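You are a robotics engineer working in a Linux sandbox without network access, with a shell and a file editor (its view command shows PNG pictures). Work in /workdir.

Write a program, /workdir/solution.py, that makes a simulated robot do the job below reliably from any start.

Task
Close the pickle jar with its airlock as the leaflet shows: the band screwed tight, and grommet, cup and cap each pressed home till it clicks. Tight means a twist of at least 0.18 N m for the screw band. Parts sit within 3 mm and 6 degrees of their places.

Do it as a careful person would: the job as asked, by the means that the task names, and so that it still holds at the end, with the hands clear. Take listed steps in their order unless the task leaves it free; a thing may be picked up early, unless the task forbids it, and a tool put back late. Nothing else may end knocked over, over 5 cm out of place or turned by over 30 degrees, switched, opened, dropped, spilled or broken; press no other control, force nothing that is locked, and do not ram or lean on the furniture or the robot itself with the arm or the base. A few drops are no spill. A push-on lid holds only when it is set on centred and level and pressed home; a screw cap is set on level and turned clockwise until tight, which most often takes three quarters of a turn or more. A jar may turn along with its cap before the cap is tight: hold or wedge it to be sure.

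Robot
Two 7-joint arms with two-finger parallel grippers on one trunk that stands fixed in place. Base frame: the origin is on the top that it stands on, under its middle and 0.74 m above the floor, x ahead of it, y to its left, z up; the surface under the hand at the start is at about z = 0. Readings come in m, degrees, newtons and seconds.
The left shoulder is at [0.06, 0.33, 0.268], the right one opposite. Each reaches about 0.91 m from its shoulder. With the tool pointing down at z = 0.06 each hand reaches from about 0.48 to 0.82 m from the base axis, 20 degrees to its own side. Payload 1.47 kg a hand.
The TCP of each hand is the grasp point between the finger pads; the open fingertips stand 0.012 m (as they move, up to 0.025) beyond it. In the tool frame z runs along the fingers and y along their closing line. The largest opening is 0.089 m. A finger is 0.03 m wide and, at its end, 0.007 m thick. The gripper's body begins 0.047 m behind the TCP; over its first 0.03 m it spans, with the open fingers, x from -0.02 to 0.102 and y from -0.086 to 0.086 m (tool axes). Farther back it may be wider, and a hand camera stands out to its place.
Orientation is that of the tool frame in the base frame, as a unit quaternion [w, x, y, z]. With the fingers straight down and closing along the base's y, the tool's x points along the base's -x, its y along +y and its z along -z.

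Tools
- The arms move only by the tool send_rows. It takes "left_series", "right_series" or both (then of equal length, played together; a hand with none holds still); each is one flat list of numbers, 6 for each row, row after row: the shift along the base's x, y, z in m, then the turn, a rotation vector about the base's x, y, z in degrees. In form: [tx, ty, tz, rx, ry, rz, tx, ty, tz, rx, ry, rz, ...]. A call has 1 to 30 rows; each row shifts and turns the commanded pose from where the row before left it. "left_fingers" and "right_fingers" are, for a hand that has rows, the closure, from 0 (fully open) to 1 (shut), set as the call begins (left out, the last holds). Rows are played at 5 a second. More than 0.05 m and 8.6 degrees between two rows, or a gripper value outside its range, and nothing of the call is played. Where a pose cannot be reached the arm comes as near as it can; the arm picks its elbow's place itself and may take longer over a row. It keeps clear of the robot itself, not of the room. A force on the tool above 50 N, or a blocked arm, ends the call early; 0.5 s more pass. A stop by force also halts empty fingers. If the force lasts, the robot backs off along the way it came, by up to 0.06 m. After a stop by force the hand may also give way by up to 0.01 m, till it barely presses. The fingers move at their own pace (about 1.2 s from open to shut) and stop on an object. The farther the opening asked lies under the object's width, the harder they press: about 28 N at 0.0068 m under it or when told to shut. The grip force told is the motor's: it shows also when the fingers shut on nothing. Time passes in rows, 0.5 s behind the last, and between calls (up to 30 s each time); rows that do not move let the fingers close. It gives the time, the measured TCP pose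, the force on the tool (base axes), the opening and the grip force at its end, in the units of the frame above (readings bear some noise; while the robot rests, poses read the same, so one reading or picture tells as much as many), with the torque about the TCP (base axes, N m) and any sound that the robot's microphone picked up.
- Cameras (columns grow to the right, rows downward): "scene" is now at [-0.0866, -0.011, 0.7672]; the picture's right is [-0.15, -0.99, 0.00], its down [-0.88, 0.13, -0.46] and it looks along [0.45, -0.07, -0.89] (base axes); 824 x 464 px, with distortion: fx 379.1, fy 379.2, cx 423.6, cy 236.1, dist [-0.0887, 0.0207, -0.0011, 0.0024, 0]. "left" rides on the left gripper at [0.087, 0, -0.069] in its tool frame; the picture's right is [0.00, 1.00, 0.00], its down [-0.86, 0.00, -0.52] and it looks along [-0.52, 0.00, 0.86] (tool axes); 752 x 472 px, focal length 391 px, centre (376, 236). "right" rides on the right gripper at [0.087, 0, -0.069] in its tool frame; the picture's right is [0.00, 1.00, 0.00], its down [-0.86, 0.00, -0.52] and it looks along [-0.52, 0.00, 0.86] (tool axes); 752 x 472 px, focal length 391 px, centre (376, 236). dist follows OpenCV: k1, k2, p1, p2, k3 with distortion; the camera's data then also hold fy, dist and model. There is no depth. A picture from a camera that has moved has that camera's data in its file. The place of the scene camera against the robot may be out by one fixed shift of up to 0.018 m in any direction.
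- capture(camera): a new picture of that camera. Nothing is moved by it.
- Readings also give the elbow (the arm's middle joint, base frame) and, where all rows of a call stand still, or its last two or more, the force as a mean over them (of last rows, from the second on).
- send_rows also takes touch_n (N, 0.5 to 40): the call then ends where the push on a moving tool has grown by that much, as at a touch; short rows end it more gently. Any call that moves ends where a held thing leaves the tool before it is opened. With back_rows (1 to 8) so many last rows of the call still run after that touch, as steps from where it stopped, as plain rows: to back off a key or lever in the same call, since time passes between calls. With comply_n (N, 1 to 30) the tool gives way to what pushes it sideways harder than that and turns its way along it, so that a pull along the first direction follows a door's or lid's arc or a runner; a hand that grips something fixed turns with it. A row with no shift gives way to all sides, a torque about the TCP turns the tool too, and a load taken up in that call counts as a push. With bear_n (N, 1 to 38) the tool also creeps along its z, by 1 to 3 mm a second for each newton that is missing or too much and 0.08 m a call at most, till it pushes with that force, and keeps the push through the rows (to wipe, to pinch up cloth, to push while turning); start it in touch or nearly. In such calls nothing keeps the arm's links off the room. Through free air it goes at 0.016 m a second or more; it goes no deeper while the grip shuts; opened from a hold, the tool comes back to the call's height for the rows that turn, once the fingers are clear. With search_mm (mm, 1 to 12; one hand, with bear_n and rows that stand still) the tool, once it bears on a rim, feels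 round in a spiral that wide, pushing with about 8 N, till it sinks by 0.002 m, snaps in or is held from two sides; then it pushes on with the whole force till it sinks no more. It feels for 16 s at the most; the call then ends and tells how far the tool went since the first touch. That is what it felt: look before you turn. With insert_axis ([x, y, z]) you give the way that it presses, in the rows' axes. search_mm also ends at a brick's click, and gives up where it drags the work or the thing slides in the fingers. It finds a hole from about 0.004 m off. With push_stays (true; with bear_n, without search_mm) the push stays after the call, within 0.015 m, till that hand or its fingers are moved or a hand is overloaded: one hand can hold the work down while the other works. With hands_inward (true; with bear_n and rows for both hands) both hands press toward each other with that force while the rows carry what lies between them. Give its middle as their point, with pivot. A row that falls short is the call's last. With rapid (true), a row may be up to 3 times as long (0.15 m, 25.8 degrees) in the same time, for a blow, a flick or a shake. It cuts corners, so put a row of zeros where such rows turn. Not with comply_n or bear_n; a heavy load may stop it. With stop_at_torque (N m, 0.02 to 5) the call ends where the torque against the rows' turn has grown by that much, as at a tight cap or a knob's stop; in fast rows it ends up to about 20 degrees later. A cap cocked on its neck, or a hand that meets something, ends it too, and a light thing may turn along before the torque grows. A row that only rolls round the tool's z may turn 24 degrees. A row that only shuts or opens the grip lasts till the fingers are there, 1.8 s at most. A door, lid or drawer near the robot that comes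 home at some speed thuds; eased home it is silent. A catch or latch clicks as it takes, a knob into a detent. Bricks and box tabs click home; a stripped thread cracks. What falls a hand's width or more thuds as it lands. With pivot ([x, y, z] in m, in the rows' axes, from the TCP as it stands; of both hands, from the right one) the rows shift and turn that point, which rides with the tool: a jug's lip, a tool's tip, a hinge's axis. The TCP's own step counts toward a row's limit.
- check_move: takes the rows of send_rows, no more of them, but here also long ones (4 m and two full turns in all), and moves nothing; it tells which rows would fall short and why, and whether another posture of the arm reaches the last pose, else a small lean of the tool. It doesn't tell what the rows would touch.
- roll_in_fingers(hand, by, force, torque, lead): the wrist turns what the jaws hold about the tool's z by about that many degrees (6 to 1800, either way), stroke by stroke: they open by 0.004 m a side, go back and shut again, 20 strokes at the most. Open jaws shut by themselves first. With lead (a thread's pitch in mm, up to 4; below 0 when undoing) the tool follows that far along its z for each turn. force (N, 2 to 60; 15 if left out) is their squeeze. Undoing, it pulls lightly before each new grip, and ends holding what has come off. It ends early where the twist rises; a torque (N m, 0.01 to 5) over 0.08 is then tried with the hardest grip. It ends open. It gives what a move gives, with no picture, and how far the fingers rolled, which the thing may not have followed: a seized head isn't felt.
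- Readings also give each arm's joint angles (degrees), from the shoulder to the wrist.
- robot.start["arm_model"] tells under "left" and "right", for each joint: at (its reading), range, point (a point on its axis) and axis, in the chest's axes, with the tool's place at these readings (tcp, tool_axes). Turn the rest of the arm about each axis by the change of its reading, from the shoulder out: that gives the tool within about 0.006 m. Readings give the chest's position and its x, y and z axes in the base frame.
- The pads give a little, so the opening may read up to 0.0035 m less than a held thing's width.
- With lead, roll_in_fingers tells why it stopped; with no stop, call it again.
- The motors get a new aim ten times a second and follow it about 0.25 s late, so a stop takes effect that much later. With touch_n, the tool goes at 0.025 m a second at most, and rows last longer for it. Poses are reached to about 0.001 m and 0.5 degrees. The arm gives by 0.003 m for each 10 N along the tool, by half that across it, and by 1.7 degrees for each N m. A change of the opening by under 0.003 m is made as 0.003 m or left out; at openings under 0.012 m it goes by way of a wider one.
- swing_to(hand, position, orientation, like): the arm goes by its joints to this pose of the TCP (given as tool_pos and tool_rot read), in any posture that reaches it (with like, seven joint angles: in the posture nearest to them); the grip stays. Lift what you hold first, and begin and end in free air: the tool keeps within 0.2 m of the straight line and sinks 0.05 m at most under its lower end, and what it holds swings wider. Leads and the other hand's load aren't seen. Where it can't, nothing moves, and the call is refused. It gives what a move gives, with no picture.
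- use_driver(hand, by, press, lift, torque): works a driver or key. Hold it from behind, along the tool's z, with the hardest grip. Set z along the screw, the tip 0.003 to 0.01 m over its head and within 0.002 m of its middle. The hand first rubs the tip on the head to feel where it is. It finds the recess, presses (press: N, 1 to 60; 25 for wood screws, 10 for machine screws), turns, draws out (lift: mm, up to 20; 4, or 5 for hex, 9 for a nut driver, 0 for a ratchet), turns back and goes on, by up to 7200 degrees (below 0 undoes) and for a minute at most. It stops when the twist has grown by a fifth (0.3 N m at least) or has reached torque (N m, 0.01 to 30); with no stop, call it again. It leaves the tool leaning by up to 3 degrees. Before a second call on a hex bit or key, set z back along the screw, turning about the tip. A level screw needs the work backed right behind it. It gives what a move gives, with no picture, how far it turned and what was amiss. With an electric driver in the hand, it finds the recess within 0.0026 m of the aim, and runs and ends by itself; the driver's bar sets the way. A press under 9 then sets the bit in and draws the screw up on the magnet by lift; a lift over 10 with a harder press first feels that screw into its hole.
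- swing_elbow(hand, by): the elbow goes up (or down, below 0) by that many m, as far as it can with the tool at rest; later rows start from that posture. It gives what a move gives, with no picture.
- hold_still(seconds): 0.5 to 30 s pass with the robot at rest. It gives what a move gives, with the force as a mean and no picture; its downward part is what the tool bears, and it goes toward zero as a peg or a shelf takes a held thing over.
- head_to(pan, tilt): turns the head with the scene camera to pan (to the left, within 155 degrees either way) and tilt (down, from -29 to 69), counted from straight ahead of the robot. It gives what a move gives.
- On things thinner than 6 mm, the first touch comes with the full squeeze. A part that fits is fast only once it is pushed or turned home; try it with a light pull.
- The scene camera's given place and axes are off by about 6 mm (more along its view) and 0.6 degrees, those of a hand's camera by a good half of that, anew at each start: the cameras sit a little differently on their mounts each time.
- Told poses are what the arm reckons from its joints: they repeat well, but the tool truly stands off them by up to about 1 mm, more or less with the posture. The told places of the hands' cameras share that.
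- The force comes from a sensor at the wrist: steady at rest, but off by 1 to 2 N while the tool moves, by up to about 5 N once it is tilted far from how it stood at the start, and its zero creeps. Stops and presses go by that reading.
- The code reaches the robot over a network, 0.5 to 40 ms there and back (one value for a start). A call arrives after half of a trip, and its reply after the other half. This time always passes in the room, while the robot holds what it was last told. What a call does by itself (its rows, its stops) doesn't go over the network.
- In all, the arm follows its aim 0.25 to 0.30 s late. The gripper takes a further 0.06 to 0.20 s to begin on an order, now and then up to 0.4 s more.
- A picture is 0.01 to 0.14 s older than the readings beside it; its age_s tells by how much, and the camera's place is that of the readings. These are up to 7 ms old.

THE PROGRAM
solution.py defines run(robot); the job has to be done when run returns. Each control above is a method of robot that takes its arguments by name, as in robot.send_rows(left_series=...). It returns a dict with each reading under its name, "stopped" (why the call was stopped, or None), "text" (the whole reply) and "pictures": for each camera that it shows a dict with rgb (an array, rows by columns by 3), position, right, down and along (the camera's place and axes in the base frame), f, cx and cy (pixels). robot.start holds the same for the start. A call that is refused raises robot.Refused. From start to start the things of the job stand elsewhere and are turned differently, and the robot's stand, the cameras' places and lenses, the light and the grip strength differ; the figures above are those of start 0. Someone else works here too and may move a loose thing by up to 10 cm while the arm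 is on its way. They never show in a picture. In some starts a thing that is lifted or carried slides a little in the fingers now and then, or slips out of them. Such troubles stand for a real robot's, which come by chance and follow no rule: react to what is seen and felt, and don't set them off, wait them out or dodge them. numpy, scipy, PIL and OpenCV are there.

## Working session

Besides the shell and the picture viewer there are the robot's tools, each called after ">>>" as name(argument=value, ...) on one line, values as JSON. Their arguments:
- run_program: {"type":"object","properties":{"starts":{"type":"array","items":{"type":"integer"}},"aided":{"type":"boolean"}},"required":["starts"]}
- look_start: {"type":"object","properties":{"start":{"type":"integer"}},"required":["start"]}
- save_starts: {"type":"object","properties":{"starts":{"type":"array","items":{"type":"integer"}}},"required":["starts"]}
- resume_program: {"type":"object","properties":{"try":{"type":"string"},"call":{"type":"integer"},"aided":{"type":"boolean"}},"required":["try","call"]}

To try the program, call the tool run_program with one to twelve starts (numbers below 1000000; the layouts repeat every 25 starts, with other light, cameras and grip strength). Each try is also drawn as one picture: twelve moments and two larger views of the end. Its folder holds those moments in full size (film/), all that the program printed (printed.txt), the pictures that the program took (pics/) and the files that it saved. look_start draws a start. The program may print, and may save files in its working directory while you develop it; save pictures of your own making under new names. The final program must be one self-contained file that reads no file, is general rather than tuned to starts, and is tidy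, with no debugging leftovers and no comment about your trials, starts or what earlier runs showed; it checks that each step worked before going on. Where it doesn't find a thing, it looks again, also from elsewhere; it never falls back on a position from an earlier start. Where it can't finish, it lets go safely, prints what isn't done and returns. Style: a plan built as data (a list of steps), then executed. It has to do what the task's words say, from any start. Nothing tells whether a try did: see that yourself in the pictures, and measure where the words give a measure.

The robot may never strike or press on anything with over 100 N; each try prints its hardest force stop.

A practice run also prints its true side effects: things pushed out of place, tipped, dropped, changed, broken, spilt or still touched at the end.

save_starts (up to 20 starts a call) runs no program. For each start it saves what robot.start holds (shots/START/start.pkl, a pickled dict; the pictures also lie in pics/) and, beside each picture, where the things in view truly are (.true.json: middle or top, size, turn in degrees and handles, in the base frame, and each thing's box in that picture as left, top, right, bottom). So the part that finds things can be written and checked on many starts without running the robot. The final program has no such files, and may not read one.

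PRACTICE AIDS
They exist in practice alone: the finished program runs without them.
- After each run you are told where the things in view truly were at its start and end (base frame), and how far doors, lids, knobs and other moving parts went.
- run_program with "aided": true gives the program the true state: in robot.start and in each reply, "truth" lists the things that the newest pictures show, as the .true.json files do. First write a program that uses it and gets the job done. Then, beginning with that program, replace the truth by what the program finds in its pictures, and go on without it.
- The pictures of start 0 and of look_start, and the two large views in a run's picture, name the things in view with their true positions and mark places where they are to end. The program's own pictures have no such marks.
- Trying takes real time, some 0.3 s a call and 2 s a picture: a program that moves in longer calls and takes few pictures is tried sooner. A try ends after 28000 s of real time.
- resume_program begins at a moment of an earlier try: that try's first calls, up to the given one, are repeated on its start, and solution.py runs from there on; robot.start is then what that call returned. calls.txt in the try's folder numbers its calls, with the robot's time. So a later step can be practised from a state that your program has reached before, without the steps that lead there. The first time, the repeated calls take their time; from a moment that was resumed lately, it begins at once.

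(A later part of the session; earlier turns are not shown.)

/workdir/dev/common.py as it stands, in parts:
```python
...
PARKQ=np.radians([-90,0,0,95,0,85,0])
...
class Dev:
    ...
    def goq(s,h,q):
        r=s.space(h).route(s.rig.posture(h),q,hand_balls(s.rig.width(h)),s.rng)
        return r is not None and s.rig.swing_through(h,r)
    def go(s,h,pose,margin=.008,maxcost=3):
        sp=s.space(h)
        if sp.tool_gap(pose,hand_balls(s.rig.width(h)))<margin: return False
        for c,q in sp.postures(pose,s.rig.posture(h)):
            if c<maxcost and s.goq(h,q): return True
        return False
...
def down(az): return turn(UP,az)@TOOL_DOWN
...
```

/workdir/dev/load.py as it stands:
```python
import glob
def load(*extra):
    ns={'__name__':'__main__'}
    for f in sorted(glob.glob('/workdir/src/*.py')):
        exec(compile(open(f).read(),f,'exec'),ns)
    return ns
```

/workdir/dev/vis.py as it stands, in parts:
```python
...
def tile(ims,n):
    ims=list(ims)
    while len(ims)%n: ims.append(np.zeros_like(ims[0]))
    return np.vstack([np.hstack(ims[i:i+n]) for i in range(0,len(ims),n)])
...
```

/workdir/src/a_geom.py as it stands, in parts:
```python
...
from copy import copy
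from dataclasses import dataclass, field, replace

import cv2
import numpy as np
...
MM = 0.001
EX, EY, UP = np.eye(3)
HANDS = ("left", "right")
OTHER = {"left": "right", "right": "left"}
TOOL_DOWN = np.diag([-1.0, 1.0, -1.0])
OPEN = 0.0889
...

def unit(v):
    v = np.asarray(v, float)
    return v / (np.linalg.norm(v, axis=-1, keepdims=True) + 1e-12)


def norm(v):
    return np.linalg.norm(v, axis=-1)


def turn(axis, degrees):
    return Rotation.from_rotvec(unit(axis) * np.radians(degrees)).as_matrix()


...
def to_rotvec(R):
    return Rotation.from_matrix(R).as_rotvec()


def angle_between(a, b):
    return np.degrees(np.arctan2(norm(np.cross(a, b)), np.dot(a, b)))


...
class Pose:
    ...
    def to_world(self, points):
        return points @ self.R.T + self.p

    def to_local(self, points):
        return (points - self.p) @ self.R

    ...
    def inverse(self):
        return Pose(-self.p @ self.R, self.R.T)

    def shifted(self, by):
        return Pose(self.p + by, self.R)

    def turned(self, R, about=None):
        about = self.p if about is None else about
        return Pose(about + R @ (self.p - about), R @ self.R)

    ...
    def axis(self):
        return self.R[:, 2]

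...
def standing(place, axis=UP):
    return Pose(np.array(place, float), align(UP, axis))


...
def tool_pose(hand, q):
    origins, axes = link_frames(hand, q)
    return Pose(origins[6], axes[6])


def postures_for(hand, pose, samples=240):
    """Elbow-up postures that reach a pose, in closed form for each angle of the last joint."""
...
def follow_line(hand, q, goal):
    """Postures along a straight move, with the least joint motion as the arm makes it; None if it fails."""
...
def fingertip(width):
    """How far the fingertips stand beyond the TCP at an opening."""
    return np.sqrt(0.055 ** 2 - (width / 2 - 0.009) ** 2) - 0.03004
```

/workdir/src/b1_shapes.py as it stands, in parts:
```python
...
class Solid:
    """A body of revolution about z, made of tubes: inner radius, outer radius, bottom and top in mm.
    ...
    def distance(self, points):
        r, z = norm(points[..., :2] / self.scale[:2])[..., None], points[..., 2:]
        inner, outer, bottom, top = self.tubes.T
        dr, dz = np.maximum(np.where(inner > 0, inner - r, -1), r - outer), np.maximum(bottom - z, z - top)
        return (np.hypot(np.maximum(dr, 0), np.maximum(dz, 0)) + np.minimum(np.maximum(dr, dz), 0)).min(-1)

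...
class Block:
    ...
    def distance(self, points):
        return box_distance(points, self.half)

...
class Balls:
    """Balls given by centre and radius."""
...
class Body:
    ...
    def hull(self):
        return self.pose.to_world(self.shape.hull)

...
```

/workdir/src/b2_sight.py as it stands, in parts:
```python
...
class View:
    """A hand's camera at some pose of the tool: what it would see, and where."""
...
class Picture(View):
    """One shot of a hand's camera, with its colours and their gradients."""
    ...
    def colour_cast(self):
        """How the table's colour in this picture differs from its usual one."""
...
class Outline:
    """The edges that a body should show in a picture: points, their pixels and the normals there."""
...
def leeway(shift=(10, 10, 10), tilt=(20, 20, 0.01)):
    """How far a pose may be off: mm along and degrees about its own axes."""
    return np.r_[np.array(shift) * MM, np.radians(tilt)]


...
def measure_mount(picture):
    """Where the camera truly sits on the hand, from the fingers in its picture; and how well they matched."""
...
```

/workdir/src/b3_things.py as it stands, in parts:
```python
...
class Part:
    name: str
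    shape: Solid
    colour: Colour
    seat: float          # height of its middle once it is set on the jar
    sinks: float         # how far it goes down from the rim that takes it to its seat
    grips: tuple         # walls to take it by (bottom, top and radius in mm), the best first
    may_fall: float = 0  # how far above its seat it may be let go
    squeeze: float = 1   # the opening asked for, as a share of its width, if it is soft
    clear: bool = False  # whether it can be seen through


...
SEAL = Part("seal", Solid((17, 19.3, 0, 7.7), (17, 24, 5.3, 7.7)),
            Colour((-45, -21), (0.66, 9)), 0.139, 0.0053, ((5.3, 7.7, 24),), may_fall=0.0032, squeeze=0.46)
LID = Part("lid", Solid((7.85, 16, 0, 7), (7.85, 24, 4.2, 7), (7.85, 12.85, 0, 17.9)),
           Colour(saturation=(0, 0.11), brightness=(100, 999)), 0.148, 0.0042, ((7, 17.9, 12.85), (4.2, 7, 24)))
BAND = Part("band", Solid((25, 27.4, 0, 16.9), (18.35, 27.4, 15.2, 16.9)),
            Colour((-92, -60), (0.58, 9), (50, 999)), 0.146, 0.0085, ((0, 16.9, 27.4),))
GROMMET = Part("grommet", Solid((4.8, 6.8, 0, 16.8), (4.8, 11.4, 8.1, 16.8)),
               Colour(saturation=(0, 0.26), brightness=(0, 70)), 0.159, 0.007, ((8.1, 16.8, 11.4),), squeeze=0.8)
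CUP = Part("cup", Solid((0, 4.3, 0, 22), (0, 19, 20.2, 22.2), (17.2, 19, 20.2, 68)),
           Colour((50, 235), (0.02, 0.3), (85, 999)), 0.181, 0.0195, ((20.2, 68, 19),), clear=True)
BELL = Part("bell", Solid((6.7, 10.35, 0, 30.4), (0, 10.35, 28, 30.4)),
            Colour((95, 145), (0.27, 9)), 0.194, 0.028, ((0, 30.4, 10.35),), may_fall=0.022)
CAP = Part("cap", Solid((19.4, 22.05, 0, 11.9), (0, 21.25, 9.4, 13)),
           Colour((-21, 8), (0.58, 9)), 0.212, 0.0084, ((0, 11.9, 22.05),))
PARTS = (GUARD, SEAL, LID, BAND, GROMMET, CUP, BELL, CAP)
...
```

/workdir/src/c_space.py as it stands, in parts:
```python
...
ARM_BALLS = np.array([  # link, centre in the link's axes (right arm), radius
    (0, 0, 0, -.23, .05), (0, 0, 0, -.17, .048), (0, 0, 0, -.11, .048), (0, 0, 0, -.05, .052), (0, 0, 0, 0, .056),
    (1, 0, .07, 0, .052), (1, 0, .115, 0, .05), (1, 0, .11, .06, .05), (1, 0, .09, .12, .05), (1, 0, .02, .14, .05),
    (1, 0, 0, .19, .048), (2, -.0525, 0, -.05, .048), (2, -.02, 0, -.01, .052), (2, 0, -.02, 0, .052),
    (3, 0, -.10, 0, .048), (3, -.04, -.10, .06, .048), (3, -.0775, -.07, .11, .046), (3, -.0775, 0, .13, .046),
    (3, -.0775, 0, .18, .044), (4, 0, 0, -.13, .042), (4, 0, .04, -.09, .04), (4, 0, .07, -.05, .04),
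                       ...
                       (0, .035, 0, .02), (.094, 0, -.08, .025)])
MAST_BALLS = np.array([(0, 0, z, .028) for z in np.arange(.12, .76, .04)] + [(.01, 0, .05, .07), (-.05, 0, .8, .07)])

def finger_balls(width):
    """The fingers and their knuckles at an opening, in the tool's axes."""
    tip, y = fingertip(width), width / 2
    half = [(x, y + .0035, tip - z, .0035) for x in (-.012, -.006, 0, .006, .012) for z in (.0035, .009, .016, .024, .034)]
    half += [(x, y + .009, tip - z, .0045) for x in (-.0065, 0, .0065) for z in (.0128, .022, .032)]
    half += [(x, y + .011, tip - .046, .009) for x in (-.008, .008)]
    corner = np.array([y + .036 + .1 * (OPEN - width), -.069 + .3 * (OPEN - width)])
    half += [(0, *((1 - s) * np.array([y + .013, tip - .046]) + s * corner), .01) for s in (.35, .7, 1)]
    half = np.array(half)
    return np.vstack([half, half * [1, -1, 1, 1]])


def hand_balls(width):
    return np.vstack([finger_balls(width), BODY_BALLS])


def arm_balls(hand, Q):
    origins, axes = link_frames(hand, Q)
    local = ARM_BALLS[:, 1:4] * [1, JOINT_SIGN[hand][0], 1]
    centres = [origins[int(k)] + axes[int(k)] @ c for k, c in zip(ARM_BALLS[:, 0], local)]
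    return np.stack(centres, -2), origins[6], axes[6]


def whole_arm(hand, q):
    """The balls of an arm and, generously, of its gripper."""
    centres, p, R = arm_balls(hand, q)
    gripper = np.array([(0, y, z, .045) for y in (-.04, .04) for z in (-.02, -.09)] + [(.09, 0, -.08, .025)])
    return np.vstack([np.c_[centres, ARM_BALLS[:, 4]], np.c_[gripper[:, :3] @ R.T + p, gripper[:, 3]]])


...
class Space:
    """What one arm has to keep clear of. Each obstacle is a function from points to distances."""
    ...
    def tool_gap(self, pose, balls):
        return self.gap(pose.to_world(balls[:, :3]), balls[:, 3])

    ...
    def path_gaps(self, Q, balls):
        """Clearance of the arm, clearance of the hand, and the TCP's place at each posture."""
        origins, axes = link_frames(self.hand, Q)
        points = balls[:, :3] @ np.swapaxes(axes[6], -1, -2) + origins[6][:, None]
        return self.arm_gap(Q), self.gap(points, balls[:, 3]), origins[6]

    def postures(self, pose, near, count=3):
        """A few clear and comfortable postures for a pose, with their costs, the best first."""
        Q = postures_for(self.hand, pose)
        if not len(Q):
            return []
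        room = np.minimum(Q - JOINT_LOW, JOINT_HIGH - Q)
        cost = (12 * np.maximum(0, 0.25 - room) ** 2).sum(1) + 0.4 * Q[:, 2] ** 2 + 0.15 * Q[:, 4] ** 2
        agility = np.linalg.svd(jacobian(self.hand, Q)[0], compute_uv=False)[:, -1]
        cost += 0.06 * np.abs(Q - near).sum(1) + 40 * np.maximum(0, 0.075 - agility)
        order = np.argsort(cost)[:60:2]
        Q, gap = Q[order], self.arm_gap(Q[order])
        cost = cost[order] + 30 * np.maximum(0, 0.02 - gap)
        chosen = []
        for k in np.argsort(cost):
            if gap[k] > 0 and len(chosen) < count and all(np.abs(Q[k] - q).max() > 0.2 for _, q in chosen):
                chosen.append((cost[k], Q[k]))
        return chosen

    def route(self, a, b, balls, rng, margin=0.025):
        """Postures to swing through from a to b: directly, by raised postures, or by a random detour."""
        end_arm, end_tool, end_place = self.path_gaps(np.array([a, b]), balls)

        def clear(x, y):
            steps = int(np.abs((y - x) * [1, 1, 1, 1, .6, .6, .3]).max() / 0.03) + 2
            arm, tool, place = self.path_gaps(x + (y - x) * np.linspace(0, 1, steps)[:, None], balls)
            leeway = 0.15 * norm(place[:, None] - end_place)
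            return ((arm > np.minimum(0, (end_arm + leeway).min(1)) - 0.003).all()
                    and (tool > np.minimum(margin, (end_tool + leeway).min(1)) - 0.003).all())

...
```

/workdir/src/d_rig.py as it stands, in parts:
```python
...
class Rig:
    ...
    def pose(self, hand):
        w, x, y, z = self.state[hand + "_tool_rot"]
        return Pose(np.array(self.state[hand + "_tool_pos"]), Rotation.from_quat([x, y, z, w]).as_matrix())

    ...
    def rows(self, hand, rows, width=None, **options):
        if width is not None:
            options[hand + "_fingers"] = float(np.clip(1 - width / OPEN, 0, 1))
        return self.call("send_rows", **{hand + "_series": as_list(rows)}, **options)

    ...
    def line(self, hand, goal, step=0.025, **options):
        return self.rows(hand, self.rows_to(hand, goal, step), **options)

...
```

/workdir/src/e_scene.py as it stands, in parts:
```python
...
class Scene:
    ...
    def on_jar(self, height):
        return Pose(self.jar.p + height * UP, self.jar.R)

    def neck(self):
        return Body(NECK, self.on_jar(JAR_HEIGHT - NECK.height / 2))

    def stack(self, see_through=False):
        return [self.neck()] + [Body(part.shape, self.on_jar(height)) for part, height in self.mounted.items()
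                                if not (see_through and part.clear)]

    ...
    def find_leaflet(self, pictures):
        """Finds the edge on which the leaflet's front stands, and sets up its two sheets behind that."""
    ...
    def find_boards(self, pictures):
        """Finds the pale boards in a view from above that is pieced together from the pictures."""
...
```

```bash
cd /workdir/src; python3 - <<'E'
import re
s=open('b3_things.py').read()
s=s.replace("Solid((0, 4.3, 0, 22), (0, 19, 20.2, 22.2)","Solid((0, 4.3, 0, 59.5), (0, 19, 20.2, 22.2)")
s=s.replace("""    may_fall: float = 0  # how far above its seat it may be let go
""","""    onto: "Part" = None  # the part that takes it, if not the jar's neck
    may_fall: float = 0  # how far above its seat it may be let go
""")
s=s.replace("may_fall=0.0032, squeeze=0.46","may_fall=0.0036, squeeze=0.46")
s=s.replace("((7, 17.9, 12.85), (4.2, 7, 24)))","((7, 17.9, 12.85), (4.2, 7, 24)), SEAL)")
s=s.replace("((0, 16.9, 27.4),))","((0, 16.9, 27.4),), LID)")
s=s.replace("((8.1, 16.8, 11.4),), squeeze","((8.1, 16.8, 11.4),), LID, squeeze")
s=s.replace("((20.2, 68, 19),), clear","((20.2, 68, 19),), GROMMET, clear")
s=s.replace("((0, 30.4, 10.35),), may_fall","((0, 30.4, 10.35),), CUP, may_fall")
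s=s.replace("((0, 11.9, 22.05),))","((0, 11.9, 22.05),), CUP)")
s+='''FIXTURES = [Body(shape, standing([*place[:2], shape.height / 2])) for shape, place in (
    (Solid((0, 66, 0, 14), (0, 48, 0, 170)), SHOULDER["left"]), (Solid((0, 66, 0, 14), (0, 48, 0, 170)), SHOULDER["right"]),
    (Solid((0, 80, 0, 14), (0, 30, 0, 760)), (0, 0)))]
'''
open('b3_things.py','w').write(s)
s=open('c_space.py').read()
s=s.replace("""    half += [(x, y + .009, tip - z, .0045)""","""    half += [(x, y + out, tip - .001, .001) for x in (-.015, .015) for out in (.001, .006)]
    half += [(x, y + .009, tip - z, .0045)""")
s=s.replace("""        Q = postures_for(self.hand, pose)
        if not len(Q):""","""        Q = postures_for(self.hand, pose)
        Q = Q[Q[:, 1] > SHOULDER_BACK]
        if not len(Q):""")
s=s.replace("""MAST_BALLS =""","""SHOULDER_BACK = np.radians(-62)  # leaning back farther, the arm is apt to choose a posture of its own
MAST_BALLS =""")
s=s.replace('''    def route(self, a, b''','''    def line(self, q, goal, balls, margin=0.0):
        """The posture at the end of a straight move, and the arm's clearance on the way; None if it isn't clear."""
        path = follow_line(self.hand, q, goal)
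        if path is None:
            return None
        arm, tool, _ = self.path_gaps(path, balls)
        return (path[-1], arm.min()) if arm.min() > min(0, arm[0]) - MM and tool.min() > min(margin, tool[0]) - MM else None

    def way_down(self, goal, rise, balls, near, farther=()):
        """The cost of coming to a pose in a line from `rise` off it, and the posture to begin with; or None.

        The line begins higher by the steps in `farther`, as far as the arm allows.
        """
        for cost, q in self.postures(goal, near, 2):
            moved = self.line(q, goal.shifted(rise), balls)
            if moved:
                cost += 30 * max(0, 0.015 - moved[1])
                for step in farther:
                    q = moved[0]
                    moved = self.line(q, tool_pose(self.hand, q).shifted(step * UP), balls, 0.01)
                    if not moved or moved[0][1] < SHOULDER_BACK:
                        return cost + 0.2, q
                return cost, moved[0]
        return None

    def route(self, a, b''')
open('c_space.py','w').write(s)
E
grep -n "rests\|SHOULDER_BACK" c_space.py | head; grep -n "def \|class " d_rig.py; sed -n 1,40p /workdir/runs/024_start0*/printed.txt | cut -c1-420
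```

```text
21:SHOULDER_BACK = np.radians(-62)  # leaning back farther, the arm is apt to choose a posture of its own
104:        Q = Q[Q[:, 1] > SHOULDER_BACK]
140:                    if not moved or moved[0][1] < SHOULDER_BACK:
6:class Setback(Exception):
10:def as_list(values):
14:class Rig:
17:    def __init__(self, robot):
22:    def call(self, control, **arguments):
27:    def pose(self, hand):
31:    def posture(self, hand):
34:    def width(self, hand):
37:    def force(self, hand):
40:    def squeeze(self, hand):
43:    def rows(self, hand, rows, width=None, **options):
48:    def rows_to(self, hand, goal, step):
54:    def line(self, hand, goal, step=0.025, **options):
57:    def can_reach(self, hand, goal):
61:    def fingers(self, hand, width):
64:    def swing(self, hand, q):
74:    def swing_in_parts(self, hand, goal, splits=3):
81:    def swing_through(self, hand, route):
t=281.7 p=[0.252, -0.0775, 0.2082] F=[-0.6, 0.2, 0.1] M=[-0.03, 0.02, 0.02] w=0.0375 g=27.5 stopped in row 6 (right hand): the force on the tool changed by as much as was asked; the commanded pose now lies on the row's line, as far along as the tool got
   truth touch [('airlock cup', [0.246, -0.089, 0.199], 0, 60.0)]
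t=288.8 p=[0.2508, -0.077, 0.1905] F=[0.0, 0.0, 1.8] M=[-0.03, -0.01, 0.01] w=0.0375 g=27.1 the right tool went since the first touch: [-0.0009, 0.0002, -0.0176] | stopped in row 5 (right hand): it sank and bears again, or is held from two sides; the commanded pose is now the measured one
   truth searched [('airlock cup', [0.245, -0.089, 0.182], 1, 60.0)]
t=290.9 p=[0.2508, -0.0769, 0.19] F=[-0.9, 0.3, 16.3] M=[-0.13, 0.06, 0.0] w=0.0375 g=27.5 
   truth bear15 [('airlock cup', [0.245, -0.089, 0.181], 1, 59.0)]
t=293.1 p=[0.2513, -0.077, 0.19] F=[-1.1, 0.5, 23.4] M=[-0.21, 0.14, -0.01] w=0.0375 g=27.7 
   truth bear25 [('airlock cup', [0.245, -0.089, 0.181], 2, 59.0)]
t=295.2 p=[0.2509, -0.077, 0.1881] F=[-1.9, 0.9, 34.1] M=[-0.35, 0.23, 0.03] w=0.0375 g=27.5 heard: snap
   truth bear35 [('airlock cup', [0.244, -0.089, 0.18], 1, 59.0)]
   truth cup out [('pickle jar', [0.244, -0.09, 0.07], 0, -127.0), ('airlock cup', [0.244, -0.089, 0.18], 0, 59.0)]
floating bell down t=313.4 p=[0.1826, -0.3903, 0.0584] F=[0.0, -0.2, 0.3] M=[0.02, 0.01, 0.0] w=0.0395 g=0.0  [ 0.6        -0.3        -0.53954165]
floating bell grip t=314.6 p=[0.1825, -0.3903, 0.0584] F=[0.0, -0.1, 0.4] M=[0.02, 0.0, 0.0] w=0.0207 g=18.3 
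floating bell up t=315.9 p=[0.1814, -0.3904, 0.1092] F=[-0.2, 0.2, -0.1] M=[-0.03, -0.02, 0.0] w=0.0207 g=18.8 
REFUSED [ 45. -47. -22. 151. 104. -21. 107.] [ 50. -41. -11. 145.  50.  27. 111.] [ 0.383 -0.031  0.433] it found no way there; nothing moved
REFUSED [ 45. -47. -22. 151. 104. -21. 107.] [ 48. -44. -17. 148.  77.   3. 109.] [ 0.472 -0.158  0.44 ] it found no way there; nothing moved
   truth bell over [('floating bell', [0.246, -0.089, 0.257], 0, 105.0), ('airlock cup', [0.244, -0.089, 0.18], 0, 59.0)]
   truth bell near [('floating bell', [0.245, -0.09, 0.237], 1, 104.0)]
t=328.8 p=[0.2451, -0.0894, 0.2397] F=[0.0, 0.0, 0.8] M=[-0.03, 0.03, -0.01] w=0.0207 g=17.9 stopped in row 13 (right hand): the force on the tool changed by as much as was asked; the commanded pose now lies on the row's line, as far along as the tool got
   truth bell in [('floating bell', [0.245, -0.09, 0.207], 1, 105.0)]
t=329.8 p=[0.2451, -0.0893, 0.2397] F=[-0.1, 0.1, 0.2] M=[-0.01, 0.0, -0.01] w=0.0297 g=0.0 
   truth bell out [('floating bell', [0.245, -0.09, 0.194], 0, 109.0)]
vented cap down t=339.6 p=[0.2637, -0.4342, 0.0273] F=[-0.1, -0.1, 0.2] M=[0.01, -0.01, 0.0] w=0.0647 g=0.1  [-0.3        -0.2         0.89844314]
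vented cap grip t=341.3 p=[0.2637, -0.4342, 0.0272] F=[0.1, -0.1, 0.3] M=[0.01, 0.02, -0.01] w=0.044 g=16.1 
vented cap up t=342.3 p=[0.2643, -0.4339, 0.0764] F=[0.1, -0.1, 0.1] M=[0.02, 0.0, 0.0] w=0.044 g=16.0 
   truth cap over [('airlock cup', [0.244, -0.089, 0.18], 0, 59.0), ('vented cap', [0.245, -0.089, 0.27], 1, 93.0)]
   truth cap near [('vented cap', [0.245, -0.089, 0.238], 1, 93.0)]
t=350.6 p=[0.2447, -0.0894, 0.2401] F=[0.2, 0.0, 0.2] M=[0.0, 0.03, 0.0] w=0.044 g=16.0 stopped in row 8 (right hand): the force on the tool changed by as much as was asked; the commanded pose now lies on the row's line, as far along as the tool got
   truth cap in [('vented cap', [0.244, -0.089, 0.219], 1, 93.0)]
t=368.3 p=[0.2458, -0.0903, 0.2314] F=[-6.1, 3.3, 8.0] M=[0.1, 0.19, -0.04] w=0.0437 g=14.5 the right tool went since the first touch: [0.001, -0.0011, -0.0014]
   truth cap searched [('vented cap', [0.246, -0.09, 0.212], 0, 88.0)]
t=370.5 p=[0.2456, -0.0897, 0.2307] F=[-9.2, 1.8, 15.5] M=[0.01, 0.18, -0.01] w=0.0437 g=14.9 
   truth capbear15 [('vented cap', [0.245, -0.09, 0.212], 0, 88.0)]
t=373.4 p=[0.2466, -0.0921, 0.204] F=[-4.9, -3.7, 9.8] M=[-0.01, 0.08, 0.01] w=0.0428 g=15.0 heard: snap
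   truth capbear25 [('vented cap', [0.245, -0.089, 0.211], 0, 86.0)]
   truth cap out [('floating bell', [0.245, -0.09, 0.194], 0, 109.0), ('rubber grommet', [0.244, -0.089, 0.158], 0, -41.0), ('airlock cup', [0.244, -0.089, 0.18], 0, 60.0), ('vented cap', [0.244, -0.089, 0.211], 0, 86.0)]
```

```bash
cd /workdir; cp solution.py dev/survey_script.py; cat > solution.py <<'E'
import sys
sys.path.insert(0,'/workdir/dev')
from common import *
np.set_printoptions(precision=1,suppress=True,linewidth=150)
def run(robot):
    d=Dev(robot);rig=d.rig;h='left'
    d.goq('right',PARKQ)
    g=Pose(np.array([.24,-.05,.27]),down(0))
    print(d.go(h,g),(rig.pose(h).p-g.p)*1000)
    cmd=g.p.copy()
    def mv(v,n=1,z=0):
        nonlocal cmd
        v=np.array(v)*MM;cmd=cmd+v
        rig.rows(h,np.vstack([np.tile(np.r_[v/n,0,0,0],(n,1)),np.zeros((z,6))]))
        print(v*1000,n,z,'meas-cmd',(rig.pose(h).p-cmd)*1000,'rot',np.degrees(to_rotvec(rig.pose(h).R@g.R.T))*10)
    mv([0,0,0]);mv([0,0,0],5)
    for k in range(4): mv([.4,0,0])
    for k in range(4): mv([-.4,0,0])
    for k in range(3): mv([0,.5,0])
    for k in range(2): mv([0,-1,0])
    mv([20,0,0],2);mv([0,0,0],3);mv([-20,0,0],2,3);mv([0,40,0],2);mv([0,-40,0],2);mv([0,0,-20],20);mv([0,0,20],2);mv([0,0,-10],10);mv([1,0,-10],10);mv([0,1,-10],10);mv([-1,-1,-10],10)
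E
```

```text
(no output)
```

>>> run_program(starts=[0], aided=true)

```text
start 0: the program ran to its end; ended at 39 s after 28 calls; force stops 0; side effects: none; picture: runs/027_start0/film.png
truly, at the start (base frame, m): pickle jar middle [0.244, -0.091, 0.07], turned -93.0 degrees; pickle guard middle [0.195, 0.051, 0.021], turned -165.0 degrees; rubber seal middle [0.224, 0.114, 0.014], turned -84.0 degrees; airlock lid middle [0.216, 0.193, 0.019], turned -84.0 degrees; screw band middle [0.208, 0.275, 0.019], turned -84.0 degrees; rubber grommet middle [0.175, -0.224, 0.019], turned -173.0 degrees; airlock cup middle [0.263, -0.328, 0.019], turned -28.0 degrees; vented cap middle [0.264, -0.434, 0.007], turned 2.0 degrees; airlock leaflet middle [0.494, -0.074, 0.133], turned -104.0 degrees; lid board middle [0.22, 0.153, 0.005], turned -84.0 degrees; airlock board middle [0.182, -0.355, 0.012], turned -90.0 degrees
truly, at the end (base frame, m): pickle jar middle [0.244, -0.091, 0.07], turned -93.0 degrees; pickle guard middle [0.195, 0.051, 0.021], turned -165.0 degrees; rubber seal middle [0.224, 0.114, 0.014], turned -84.0 degrees; airlock lid middle [0.216, 0.193, 0.019], turned -84.0 degrees; floating bell middle [0.182, -0.39, 0.026], turned -90.0 degrees; screw band middle [0.208, 0.275, 0.019], turned -84.0 degrees; rubber grommet middle [0.175, -0.224, 0.019], turned -173.0 degrees; airlock cup middle [0.263, -0.328, 0.019], turned -28.0 degrees; vented cap middle [0.264, -0.434, 0.007], turned 2.0 degrees; airlock leaflet middle [0.494, -0.074, 0.133], turned -104.0 degrees; lid board middle [0.22, 0.153, 0.005], turned -84.0 degrees; airlock board middle [0.182, -0.355, 0.012], turned -90.0 degrees
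True [0.8 0.1 0.9]
[0. 0. 0.] 1 0 meas-cmd [0.  0.2 0. ] rot [-1.1  0.   0. ]
[0. 0. 0.] 5 0 meas-cmd [0.1 0.2 0. ] rot [-1.1  0.   0. ]
[0.4 0.  0. ] 1 0 meas-cmd [-0.3  0.2  0. ] rot [-1.1  0.   0. ]
[0.4 0.  0. ] 1 0 meas-cmd [ 0.2  0.3 -0.1] rot [-1.1  0.   0. ]
[0.4 0.  0. ] 1 0 meas-cmd [-0.3  0.3 -0.1] rot [-1.1  0.   0. ]
[0.4 0.  0. ] 1 0 meas-cmd [ 0.4  0.2 -0.1] rot [-1.1  0.   0. ]
[-0.4  0.   0. ] 1 0 meas-cmd [-0.3  0.3 -0.3] rot [-1.1  0.   0. ]
[-0.4  0.   0. ] 1 0 meas-cmd [ 0.2  0.3 -0.2] rot [-1.1  0.   0. ]
[-0.4  0.   0. ] 1 0 meas-cmd [ 0.6  0.3 -0.3] rot [-1.1  0.   0. ]
[-0.4  0.   0. ] 1 0 meas-cmd [ 0.   0.4 -0.3] rot [-1.1  0.   0. ]
[0.  0.5 0. ] 1 0 meas-cmd [ 0.1 -0.2 -0.3] rot [-1.1  0.   0. ]
[0.  0.5 0. ] 1 0 meas-cmd [-0.1  0.3 -0.1] rot [-1.1  0.   0. ]
[0.  0.5 0. ] 1 0 meas-cmd [ 0.  -0.1 -0.2] rot [-1.1  0.   0. ]
[ 0. -1.  0.] 1 0 meas-cmd [ 0.1 -0.2 -0.3] rot [-1.1  0.   0. ]
[ 0. -1.  0.] 1 0 meas-cmd [ 0.  -0.1 -0.3] rot [-1.1  0.   0. ]
[20.  0.  0.] 2 0 meas-cmd [ 0.4  0.4 -0.1] rot [-1.1  0.   1.1]
[0. 0. 0.] 3 0 meas-cmd [ 0.1  0.3 -0.1] rot [-1.1  0.   0. ]
[-20.   0.   0.] 2 3 meas-cmd [-0.1  0.  -0.5] rot [-1.1  0.   0. ]
[ 0. 40.  0.] 2 0 meas-cmd [-0.4  0.3 -0.5] rot [-2.3  0.   1.1]
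[  0. -40.   0.] 2 0 meas-cmd [ 0.2 -0.5 -0.1] rot [0.  0.  1.1]
[  0.   0. -20.] 20 0 meas-cmd [ 0.6  0.2 -0.2] rot [-1.1  0.   0. ]
[ 0.  0. 20.] 2 0 meas-cmd [0.2 0.5 0. ] rot [-1.1  0.   0. ]
[  0.   0. -10.] 10 0 meas-cmd [0.3 0.2 0.6] rot [-1.1  0.   0. ]
[  1.   0. -10.] 10 0 meas-cmd [-0.5 -0.1  0.5] rot [-1.1  0.   0. ]
[  0.   1. -10.] 10 0 meas-cmd [-0.1 -0.2  0.2] rot [-1.1  0.   0. ]
[ -1.  -1. -10.] 10 0 meas-cmd [-0.2  0.2 -0.2] rot [-1.1  0.   0. ]
```

```bash
cd /workdir/src; cat > d_rig.py <<'E'


# ----------------------------------------------------------------------------------------------
# The robot's controls
# ----------------------------------------------------------------------------------------------
class Setback(Exception):
    """A step did not go as planned; it may be tried anew."""


def as_list(values):
    return [float(v) for v in np.ravel(values)]


class Rig:
    """Calls the robot and keeps its latest readings."""

    def __init__(self, robot):
        self.robot = robot
        self.state = dict(robot.start)
        self.aim = {}      # the commanded pose of each hand, where it is known
        self.snaps = 0     # how many clicks have been heard

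    def call(self, control, **arguments):
        self.aim.pop(arguments.get("hand"), None)
        reply = getattr(self.robot, control)(**arguments)
        self.state.update(reply)
        self.snaps += any(sound in str(reply.get("heard")) for sound in ("snap", "click"))
        return reply

    def pose(self, hand):
        w, x, y, z = self.state[hand + "_tool_rot"]
        return Pose(np.array(self.state[hand + "_tool_pos"]), Rotation.from_quat([x, y, z, w]).as_matrix())

    def posture(self, hand):
        return np.radians(self.state[hand + "_joint angles"])

    def width(self, hand):
        return self.state[hand + "_width"]

    def force(self, hand):
        return np.array(self.state[hand + "_force"])

    def moment(self, hand):
        return np.array(self.state[hand + "_moment"])

    def squeeze(self, hand):
        return self.state[hand + "_gripper_force"]

    def rows(self, hand, rows, width=None, **options):
        """Plays rows; tells why they were stopped, or None."""
        if width is not None:
            options[hand + "_fingers"] = float(np.clip(1 - width / OPEN, 0, 1))
        self.aim.pop(hand, None)
        return self.call("send_rows", **{hand + "_series": as_list(rows)}, **options)["stopped"]

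    def line(self, hand, goal, step=0.025, **options):
        now = self.aim.get(hand, self.pose(hand))
        shift, spin = goal.p - now.p, np.degrees(to_rotvec(goal.R @ now.R.T))
        count = min(int(max(norm(shift) / step, norm(spin) / 7)) + 1, 30)
        stopped = self.rows(hand, np.tile(np.r_[shift, spin] / count, (count, 1)), **options)
        if not stopped and norm(self.pose(hand).p - goal.p) < 2 * MM:
            self.aim[hand] = goal
        return stopped

    def stay(self, hand, count=1, width=None, **options):
        return self.rows(hand, np.zeros((count, 6)), width, **options)

    def fingers(self, hand, width):
        aim = self.aim.get(hand)
        if not self.stay(hand, 1, width) and aim:
            self.aim[hand] = aim

    def swing(self, hand, q, splits=3):
        """Swings to a posture, in halves if the whole is refused; tells whether the arm is in it."""
        pose = tool_pose(hand, q)
        x, y, z, w = Rotation.from_matrix(pose.R).as_quat()
        try:
            stopped = self.call("swing_to", hand=hand, position=as_list(pose.p), orientation=as_list([w, x, y, z]),
                                like=as_list(np.degrees(q)))["stopped"]
        except self.robot.Refused:
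            half = (self.posture(hand) + q) / 2
            return splits > 0 and self.swing(hand, half, splits - 1) and self.swing(hand, q, splits - 1)
        if stopped:
            raise Setback(f"the {hand} arm was stopped on its way: {stopped}")
        self.aim[hand] = pose
        return norm(arm_balls(hand, self.posture(hand))[0] - arm_balls(hand, q)[0]).max() < 0.05

    def swing_through(self, hand, route):
        """Follows a route in pieces short enough for the arm to keep to it."""
        for goal in route:
            start = self.posture(hand)
            pieces = int(np.abs(goal - start)[:6].max() / 0.9) + 1
            if not all(self.swing(hand, start + (goal - start) * k / pieces) for k in range(1, pieces + 1)):
                return False
        return True
E
cat > f_arms.py <<'E'


# ----------------------------------------------------------------------------------------------
# Moving the arms
# ----------------------------------------------------------------------------------------------
PARKED = np.radians([-90, 0, 0, 95, 0, 85, 0])


@dataclass
class Load:
    """A part in the hand."""
    part: Part
    hold: Pose      # the part in the tool's axes; its y lies along the closing line
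    width: float    # its width where it is gripped, unsqueezed
    closed: float   # the fingers' opening on it

    def shape(self):
        return Solid(*self.part.shape.given, squash=self.closed / self.width if self.part.squeeze < 1 else 1)

    def balls(self):
        points = self.hold.to_world(self.shape().hull[::2])
        return np.c_[points, np.full(len(points), MM)]


class Arms:
    """Moves one arm at a time round the things of the scene, while the other is parked."""

    def __init__(self, rig, scene):
        self.rig, self.scene = rig, scene
        self.rng = np.random.default_rng(0)
        self.hand, self.load = "left", None

    def space(self, hand=None, without=None):
        hand = hand or self.hand
        other = self.rig.posture(OTHER[hand]) if hand == self.hand else PARKED
        return Space(hand, [body.distance for body in self.scene.obstacles(without)], other)

    def pose(self):
        return self.rig.pose(self.hand)

    def posture(self):
        return self.rig.posture(self.hand)

    def balls(self):
        balls = hand_balls(self.rig.width(self.hand))
        return np.vstack([balls, self.load.balls()]) if self.load else balls

    def grips(self, closed):
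        return self.rig.squeeze(self.hand) > 3 and abs(self.rig.width(self.hand) - closed) < 0.004

    def check_load(self):
        if self.load and not self.grips(self.load.closed):
            part, self.load = self.load.part, None
            self.scene.lost[part] = self.pose().p
            raise Setback(f"the {part.name} has slipped out of the fingers")

    def switch_to(self, hand):
        if hand != self.hand:
            self.park()
            self.hand = hand

    def park(self):
        if np.abs(self.posture() - PARKED)[[1, 3]].max() > 0.1 or norm(self.pose().p - tool_pose(self.hand, PARKED).p) > 0.02:
            if not self.travel(PARKED):
                raise Setback(f"the {self.hand} arm finds no way to its rest")

    def travel(self, goal):
        """Swings to a posture, planning anew where the arm strays; tells whether it got there."""
        for _ in range(3):
            route = self.space().route(self.posture(), goal, self.balls(), self.rng)
            if route is None:
                return False
            try:
                arrived = self.rig.swing_through(self.hand, route)
            finally:
                self.check_load()
            if arrived:
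                return True
        return False

    def can_glide(self, goal, without=None, margin=0.0):
        return self.space(without=without).line(self.posture(), goal, self.balls(), margin) is not None

    def glide(self, goal, step=0.025, **options):
        """Moves the tool in a straight line; tells whether a touch ended the move."""
        if self.space().line(self.posture(), goal, NO_BALLS) is None:
            raise Setback(f"the {self.hand} arm has no room for a straight move")
        stopped = self.rig.line(self.hand, goal, step, **options)
        self.check_load()
        if not (stopped and "touch_n" in options) and norm(self.pose().p - goal.p) > 4 * MM:
            raise Setback(f"the {self.hand} hand fell short: {stopped}")
        return bool(stopped)

    def rise_to(self, level, way=UP):
        """Goes along a way till the hand and its load are above a level, as far as there is room."""
        balls = self.balls()
        need = level - (self.pose().to_world(balls[:, :3])[:, 2] - balls[:, 3]).min()
        for length in np.linspace(need, 0, 6)[:-1] if need > 2 * MM else ():
            goal = self.pose().shifted(way * length)
            if self.can_glide(goal):
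                self.glide(goal)
                break
E
cat > g_look.py <<'E'


# ----------------------------------------------------------------------------------------------
# Looking
# ----------------------------------------------------------------------------------------------
SURVEY = (("left", 0.0), ("left", 0.22), ("left", 0.45), ("right", -0.55), ("right", -0.33), ("right", -0.1))
UPRIGHT = (.01, .01, .01)


def aimed(target, bearing, slant, distance):
    """The tool's pose from which its camera looks at a point, slanting from the vertical toward a bearing."""
    R = turn(UP, bearing) @ turn(EY, angle_between(NOMINAL_MOUNT.axis, UP) - slant) @ TOOL_DOWN
    return Pose(target - R @ (NOMINAL_MOUNT.p + distance * NOMINAL_MOUNT.axis), R)


class Eyes:
    """Takes the hands' cameras to good places and keeps the scene up to date."""

    def __init__(self, arms):
        self.arms, self.rig, self.scene = arms, arms.rig, arms.scene
        self.mounts = {hand: (NOMINAL_MOUNT, 0.0) for hand in HANDS}
        self.casts = {}

    def own_screens(self, hand, q):
        other = self.rig.posture(OTHER[hand]) if hand == self.arms.hand else PARKED
        balls = np.vstack([whole_arm(hand, q)[:len(ARM_BALLS)], whole_arm(OTHER[hand], other), MAST_BALLS])
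        return [Body(Balls(balls), standing([0, 0, 0]))]

    def load_screen(self, tool):
        load = self.arms.load
        return [Body(load.shape(), tool @ load.hold)] if load else []

    def view(self, hand, tool, q):
        return View(tool, self.mounts[hand][0], self.rig.width(hand), self.rig.robot.start["pictures"][hand],
                    self.own_screens(hand, q) + self.load_screen(tool))

    def picture(self, of_load=False):
        hand, tool = self.arms.hand, self.arms.pose()
        shot, width = self.rig.robot.capture(camera=hand)["pictures"][hand], self.rig.width(hand)
        if hand not in self.casts:
            self.casts[hand] = Picture(shot, tool.p, NOMINAL_MOUNT, width).colour_cast()
        if self.mounts[hand][1] < 0.9 and width > 0.06 and not self.arms.load:
            measured = measure_mount(Picture(shot, tool.p, NOMINAL_MOUNT, width))
            self.mounts[hand] = max(self.mounts[hand], measured, key=lambda mount: mount[1])
        screens = self.own_screens(hand, self.arms.posture()) + ([] if of_load else self.load_screen(tool))
        return Picture(shot, tool.p, self.mounts[hand][0], width, screens, self.casts[hand])

    def free_hands(self):
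        return (self.arms.hand,) if self.arms.load else HANDS

    def standpoints(self, hand, poses):
        """Cost, pose and posture for those of some poses that a hand can take with room to spare."""
        space, near = self.arms.space(hand), self.rig.posture(hand)
        balls = self.arms.balls() if hand == self.arms.hand else hand_balls(OPEN)
        return [(cost + 0.4 * (hand != self.arms.hand), pose, q) for pose in poses if space.tool_gap(pose, balls) > 0.012
                for cost, q in space.postures(pose, near, 1) if cost < 4]

    def go_and_look(self, hand, q):
        self.arms.switch_to(hand)
        return self.picture() if self.arms.travel(q) else None

    def overlook(self, hand, place, bearing=0.0):
        """A wide picture of the table round a place, if the hand can get to take one."""
        poses = [aimed(place, bearing + more, slant, 0.42) for more in (0, -40, 40) for slant in (12, 25)]
        for _, _, q in (self.standpoints(hand, poses[:1]) + sorted(self.standpoints(hand, poses[1:]), key=first))[:3]:
            picture = self.go_and_look(hand, q)
            if picture:
                return [picture]
        return []

    def survey(self, anew=False):
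        """Looks over the whole table, from other places if it is done anew, and notes what stands where."""
        pictures = []
        for hand, y in SURVEY if self.arms.hand == "left" else SURVEY[::-1]:
            if hand in self.free_hands():
                x, aside, bearing = self.arms.rng.uniform([0.08, -0.1, -70], [0.42, 0.1, 70]) if anew else (0.29, 0, 0)
                pictures += self.overlook(hand, np.array([x, y + aside, 0]), bearing)
        scene = self.scene
        if not scene.leaflet:
            scene.find_leaflet(pictures)
        scene.update_jar(pictures)
        if len(scene.boards) < 3:
            scene.find_boards(pictures)
        for part in PARTS:
            if part not in scene.mounted and not (self.arms.load and self.arms.load.part is part):
                scene.update_part(part, pictures)

    def look_at(self, body, screens, count=2, distance=0.26):
        """Pictures of a body from clearly different sides."""
        options = []
        for hand in self.free_hands():
            poses = [aimed(body.pose.p, bearing, slant, distance) for bearing in range(0, 360, 30) for slant in (10, 28, 44)]
            options += [(cost, hand, q, self.view(hand, pose, q)) for cost, pose, q in self.standpoints(hand, poses)]
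        if not options:
            return []
        shown = np.array([len(Outline(body, view, screens)) for *_, view in options])
        costs = np.array([cost for cost, *_ in options]) + 3 * (1 - shown / max(shown.max(), 1))
        costs += self.arms.rng.uniform(0, 0.15, len(costs))
        pictures = []
        for _ in range(min(count + 3, len(options))):
            k = costs.argmin()
            costs[k] = np.inf
            picture = self.go_and_look(*options[k][1:3])
            if picture:
                pictures.append(picture)
                if len(pictures) == count:
                    break
                apart = np.array([angle_between(view.camera.axis, picture.camera.axis) for *_, view in options])
                costs += 4 * np.maximum(0, 1 - apart / 45) + np.array([hand != self.arms.hand for _, hand, *_ in options])
        return pictures

    def locate_jar(self):
        """Makes sure of the jar's place."""
        scene = self.scene
        for attempt in range(5):
            if scene.jar and attempt < 2:
                before, scene.jar_is_sure = scene.jar, False
                scene.update_jar(self.look_at(scene.neck(), scene.leaflet, distance=0.26 + 0.06 * attempt))
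                if scene.jar_is_sure and norm(scene.jar.p - before.p) < 0.03:
                    return
            else:
                self.survey(anew=True)
                if scene.jar_is_sure:
                    return
        raise Setback("the jar is not to be seen")

    def locate(self, part):
        """The pose of a loose part, from near by; it is searched for if it isn't where it was."""
        scene = self.scene
        for attempt in range(6):
            if part in scene.loose:
                before = scene.loose[part]
                pictures = self.look_at(Body(part.shape, before), scene.screens(part), 2 + (before.tilt > 10 or attempt > 0))
                scene.update_jar(pictures)
                if scene.update_part(part, pictures) and norm(scene.loose[part].p - before.p) < 0.025:
                    scene.review(pictures, part)
                    if not scene.jar_is_sure:
                        self.locate_jar()
                    return scene.loose[part]
            elif part in scene.lost:
                place = scene.lost.pop(part) * [1, 1, 0]
                hand = self.arms.hand
                scene.update_part(part, self.overlook(hand, place, -40) + self.overlook(hand, place, 40))
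            else:
                self.survey(anew=True)
        raise Setback(f"the {part.name} is not to be seen")

    def peer_at(self, body, screens):
        """Pictures of a body under the hand from its left and right; the tool is shifted but not turned."""
        arms, home = self.arms, self.arms.pose()
        space, balls, q = arms.space(), arms.balls(), arms.posture()
        side = unit(home.R[:, 1] * [1, 1, 0])
        ahead, pictures = np.cross(side, UP), []
        for sign in (1, -1):
            options = []
            for x, y, z in product(np.arange(-0.12, 0.13, 0.03), (0.045, 0.025), (0, 0.03, 0.06)):
                pose = home.shifted(x * ahead + sign * y * side + z * UP)
                view = View(pose, self.mounts[arms.hand][0], self.rig.width(arms.hand),
                            self.rig.robot.start["pictures"][arms.hand], self.load_screen(pose))
                steepness = unit(view.camera.p - body.pose.p)[2]
                options.append((len(Outline(body, view, screens)) * min(steepness, 0.85) * (0.7 + 7 * y), pose))
            for merit, pose in sorted(options, key=first, reverse=True)[:25]:
                there = merit > 5 and space.line(q, pose, balls, 0.008)
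                if there and arms.can_glide(pose, margin=0.008) and space.line(there[0], home, balls):
                    arms.glide(pose)
                    pictures.append(self.picture())
                    break
        return pictures

    def measure_hold(self):
        """Sees how the load lies between the fingers."""
        load, picture = self.arms.load, self.picture(of_load=True)
        shape, expected = load.shape(), picture.tool @ load.hold
        swell = 0.25 * MM if load.part.squeeze == 1 else 0.6 * MM
        seen = fit(Body(shape, expected), [picture], leeway((1, .5, 1.5), (.01, .2, .01)), swell=swell)
        slid = max((fit(Body(shape, expected.shifted(-drop * UP)), [picture], leeway((3, .5, 5), (.01, 8, .01)),
                        reach=6 * MM, swell=swell) for drop in (0, 0.005, 0.012)), key=lambda result: result.merit)
        if slid.support > seen.support + 0.07:
            seen = slid
        if seen.support > 0.35:
            load.hold = picture.tool.inverse() @ seen.pose
        return seen.support > 0.35
E
cat > h_grasp.py <<'E'


# ----------------------------------------------------------------------------------------------
# Choosing how to take a part, so that it can also be set on the jar
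# ----------------------------------------------------------------------------------------------
HOVER = 0.055      # how far over its grasp the hand stops to look
LET_GO = 0.005     # how much the fingers open to let go
SPINS = range(0, 360, 15)


@dataclass
class Grasp:
    tool: Pose      # in the part's axes
    width: float
    cost: float


@dataclass
class Pick:
    cost: float
    hand: str
    grasp: Grasp
    pose: Pose          # the part's, turned about its axis to suit the grasp
    opening: float
    posture: np.ndarray


def grasps(part, lean):
    """Ways to hold a part with the fingers leaning from its axis by some degrees, the firmest first."""
    shape, R, found = part.shape, turn(EY, lean) @ TOOL_DOWN, {}
    for rank, (bottom, top, radius) in enumerate(part.grips):
        width, wall = 2 * radius * MM, np.outer(np.arange(bottom + .1, top, .2) * MM - shape.height / 2, UP)
        tip, balls = fingertip(width), hand_balls(width + 3 * MM)
        for anchor, aside, deep in product(wall[::-30], (0, -6, 6, -11, 11), (2.5, 4, 5.5, 7, 8.5, 10, 13, 16)):
            tool = Pose(anchor - R @ [aside * MM, 0, tip - deep * MM], R)
            x, _, z = tool.to_local(wall).T
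            held = (np.abs(x) < 13 * MM) & (z < tip - MM) & (z > tip - 28 * MM)
            length, key = 0.2 * held.sum(), (rank, *np.round(tool.p / (1.2 * MM)))
            if length < min(4.5, 0.55 * (top - bottom)) or key in found:
                continue
            if (shape.distance(tool.to_world(balls[:, :3])) - balls[:, 3]).min() > 1.2 * MM:
                wanted = min(top - bottom, max(11, 0.5 * (top - bottom)))
                cost = 0.8 * rank + 1.5 * max(0, 1 - length / wanted) ** 2 + 30 * abs(x[held].mean())
                found[key] = Grasp(tool, width, cost + 3 * norm(wall[held].mean(0) - shape.middle))
    return sorted(found.values(), key=lambda grasp: grasp.cost)


def way_off(tool):
    """The way along the pads that is nearest to straight up."""
    return unit(UP - tool.R[2, 1] * tool.R[:, 1])


def level_crosswise(pose):
    """The same pose of a round part, turned about its axis so that its y is level."""
    y = np.cross(UP, pose.axis) if 1 < pose.tilt < 179 else EY - pose.axis[1] * pose.axis
    return Pose(pose.p, np.c_[np.cross(unit(y), pose.axis), unit(y), pose.axis])


class Planner:
    def __init__(self, arms):
        self.arms, self.rig, self.scene = arms, arms.rig, arms.scene

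    def fall(self, part, tool, width):
        """How far above its seat a part must be let go for the fingers to stay off the jar; None if too far."""
        balls = np.vstack([hand_balls(part.squeeze * width), hand_balls(width + LET_GO)])
        falls = np.arange(0, part.may_fall + 1e-6, 0.4 * MM if part.may_fall < 0.005 else MM)
        points = (self.scene.on_jar(part.seat) @ tool).to_world(balls[:, :3]) + falls[:, None, None] * UP
        gaps = np.min([body.distance(points) - balls[:, 3] for body in self.scene.stack()], (0, 2))
        clear = np.flatnonzero(gaps < 0.9 * MM).max(initial=-1) + 1
        return falls[clear] if clear < len(falls) else None

    def ways_onto(self, hand, place, tool, rise, balls, spins=SPINS[::2]):
        """Cost, pose and first posture of the ways to bring a tool, given in a place's axes, down on that place."""
        space, found = self.arms.space(hand), []
        for spin in spins:
            goal = place.turned(turn(UP, spin)) @ tool
            way = space.way_down(goal, rise * UP, balls, self.rig.posture(hand))
            if way:
                found.append((way[0], goal, way[1]))
        return sorted(found, key=first)

    def placings(self, hand, part, tool, width, fall=0.0):
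        balls = hand_balls(width + LET_GO)
        return self.ways_onto(hand, self.scene.on_jar(part.seat + fall), tool, part.sinks - fall + 0.025, balls)

    def clear_grasps(self, part, pose, lean, handicap):
        """For each turn about a part's axis, the best grasp with room round it: cost, grasp, part's pose, opening."""
        poses = [level_crosswise(pose) @ Pose(np.zeros(3), turn(UP, spin)) for spin in SPINS]
        R = turn(EY, lean) @ TOOL_DOWN
        poses = [p for p in poses if (p.R @ R)[2, 2] < -0.25 and abs(p.R[2, 1]) < 0.6]
        if not poses:
            return []
        near = [body for body in self.scene.obstacles(part) if body.distance(pose.p) < 0.2]
        space = Space(self.arms.hand, [body.distance for body in near], PARKED)
        best = [(np.inf,)] * len(poses)
        for grasp in grasps(part, lean)[:80]:
            if all(grasp.cost >= entry[0] for entry in best):
                break
            extra = handicap(grasp)
            if extra is None:
                continue
            tools = [p @ grasp.tool for p in poses]
            closed = finger_balls(part.squeeze * grasp.width)
            shut_gaps = space.gap(np.array([tool.to_world(closed[:, :3]) for tool in tools]), closed[:, 3])
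            for spare in (0.009, 0.005, 0.003) if shut_gaps.max() > 2 * MM else ():
                balls = hand_balls(grasp.width + 2 * spare)
                gaps = space.gap(np.array([tool.to_world(balls[:, :3]) for tool in tools]), balls[:, 3])
                for k, gap in enumerate(np.minimum(gaps, shut_gaps)):
                    cost = grasp.cost + extra + 100 * max(0, 0.005 - gap) + 60 * (0.009 - spare)
                    if gap > 2 * MM and cost < best[k][0]:
                        best[k] = cost, grasp, poses[k], grasp.width + 2 * spare
        return [entry for entry in best if len(entry) > 1]

    def picks(self, part, pose, handicap, sequel):
        """Ways to pick a part up, the best first.

        `handicap(grasp)` and `sequel(hand, grasp, pose)` are the costs of what is to follow, or None if it can't.
        """
        def awkwardness(lean):
            return 0.3 * (lean != 0) + (lean / 64) ** 2 + (min(abs(abs(lean) - pose.tilt), 90) / 64) ** 2

        found, spaces = [], {hand: self.arms.space(hand) for hand in HANDS}
        for lean in sorted(range(-165, 181, 15), key=awkwardness):
            if found and awkwardness(lean) + 0.9 > min(pick.cost for pick in found):
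                break
            for cost, grasp, spun, opening in self.clear_grasps(part, pose, lean, handicap):
                tool = spun @ grasp.tool
                for hand, space in spaces.items():
                    way = space.way_down(tool, HOVER * way_off(tool), hand_balls(opening), self.rig.posture(hand), [.04] * 2)
                    after = sequel(hand, grasp, spun) if way else None
                    if after is not None:
                        total = awkwardness(lean) + cost + way[0] + after + 0.2 * (hand != self.arms.hand)
                        found.append(Pick(total, hand, grasp, spun, opening, way[1]))
        return sorted(found, key=lambda pick: pick.cost)

    def picks_for_jar(self, part, pose):
        known = {}

        def handicap(grasp):
            fall = self.fall(part, grasp.tool, grasp.width)
            return None if fall is None else 25 * fall

        def sequel(hand, grasp, _):
            key = hand, grasp.tool.R.tobytes()
            if key not in known:
                known[key] = self.placings(hand, part, grasp.tool, grasp.width, self.fall(part, grasp.tool, grasp.width))
            return known[key][0][0] if known[key] else None

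        return self.picks(part, pose, handicap, sequel)
E
python3 - <<'E'
s=open('a_geom.py').read()
s=s.replace("from dataclasses import dataclass, field, replace\n","from dataclasses import dataclass\nfrom itertools import product\n")
s=s.replace('''def unit(v):''','''def first(items):
    return items[0]


def unit(v):''')
open('a_geom.py','w').write(s)
s=open('c_space.py').read()
s=s.replace("SHOULDER_BACK =","NO_BALLS = np.array([(0, 0, 0, -1.0)])\nSHOULDER_BACK =")
open('c_space.py','w').write(s)
E
```

```text
(no output)
```

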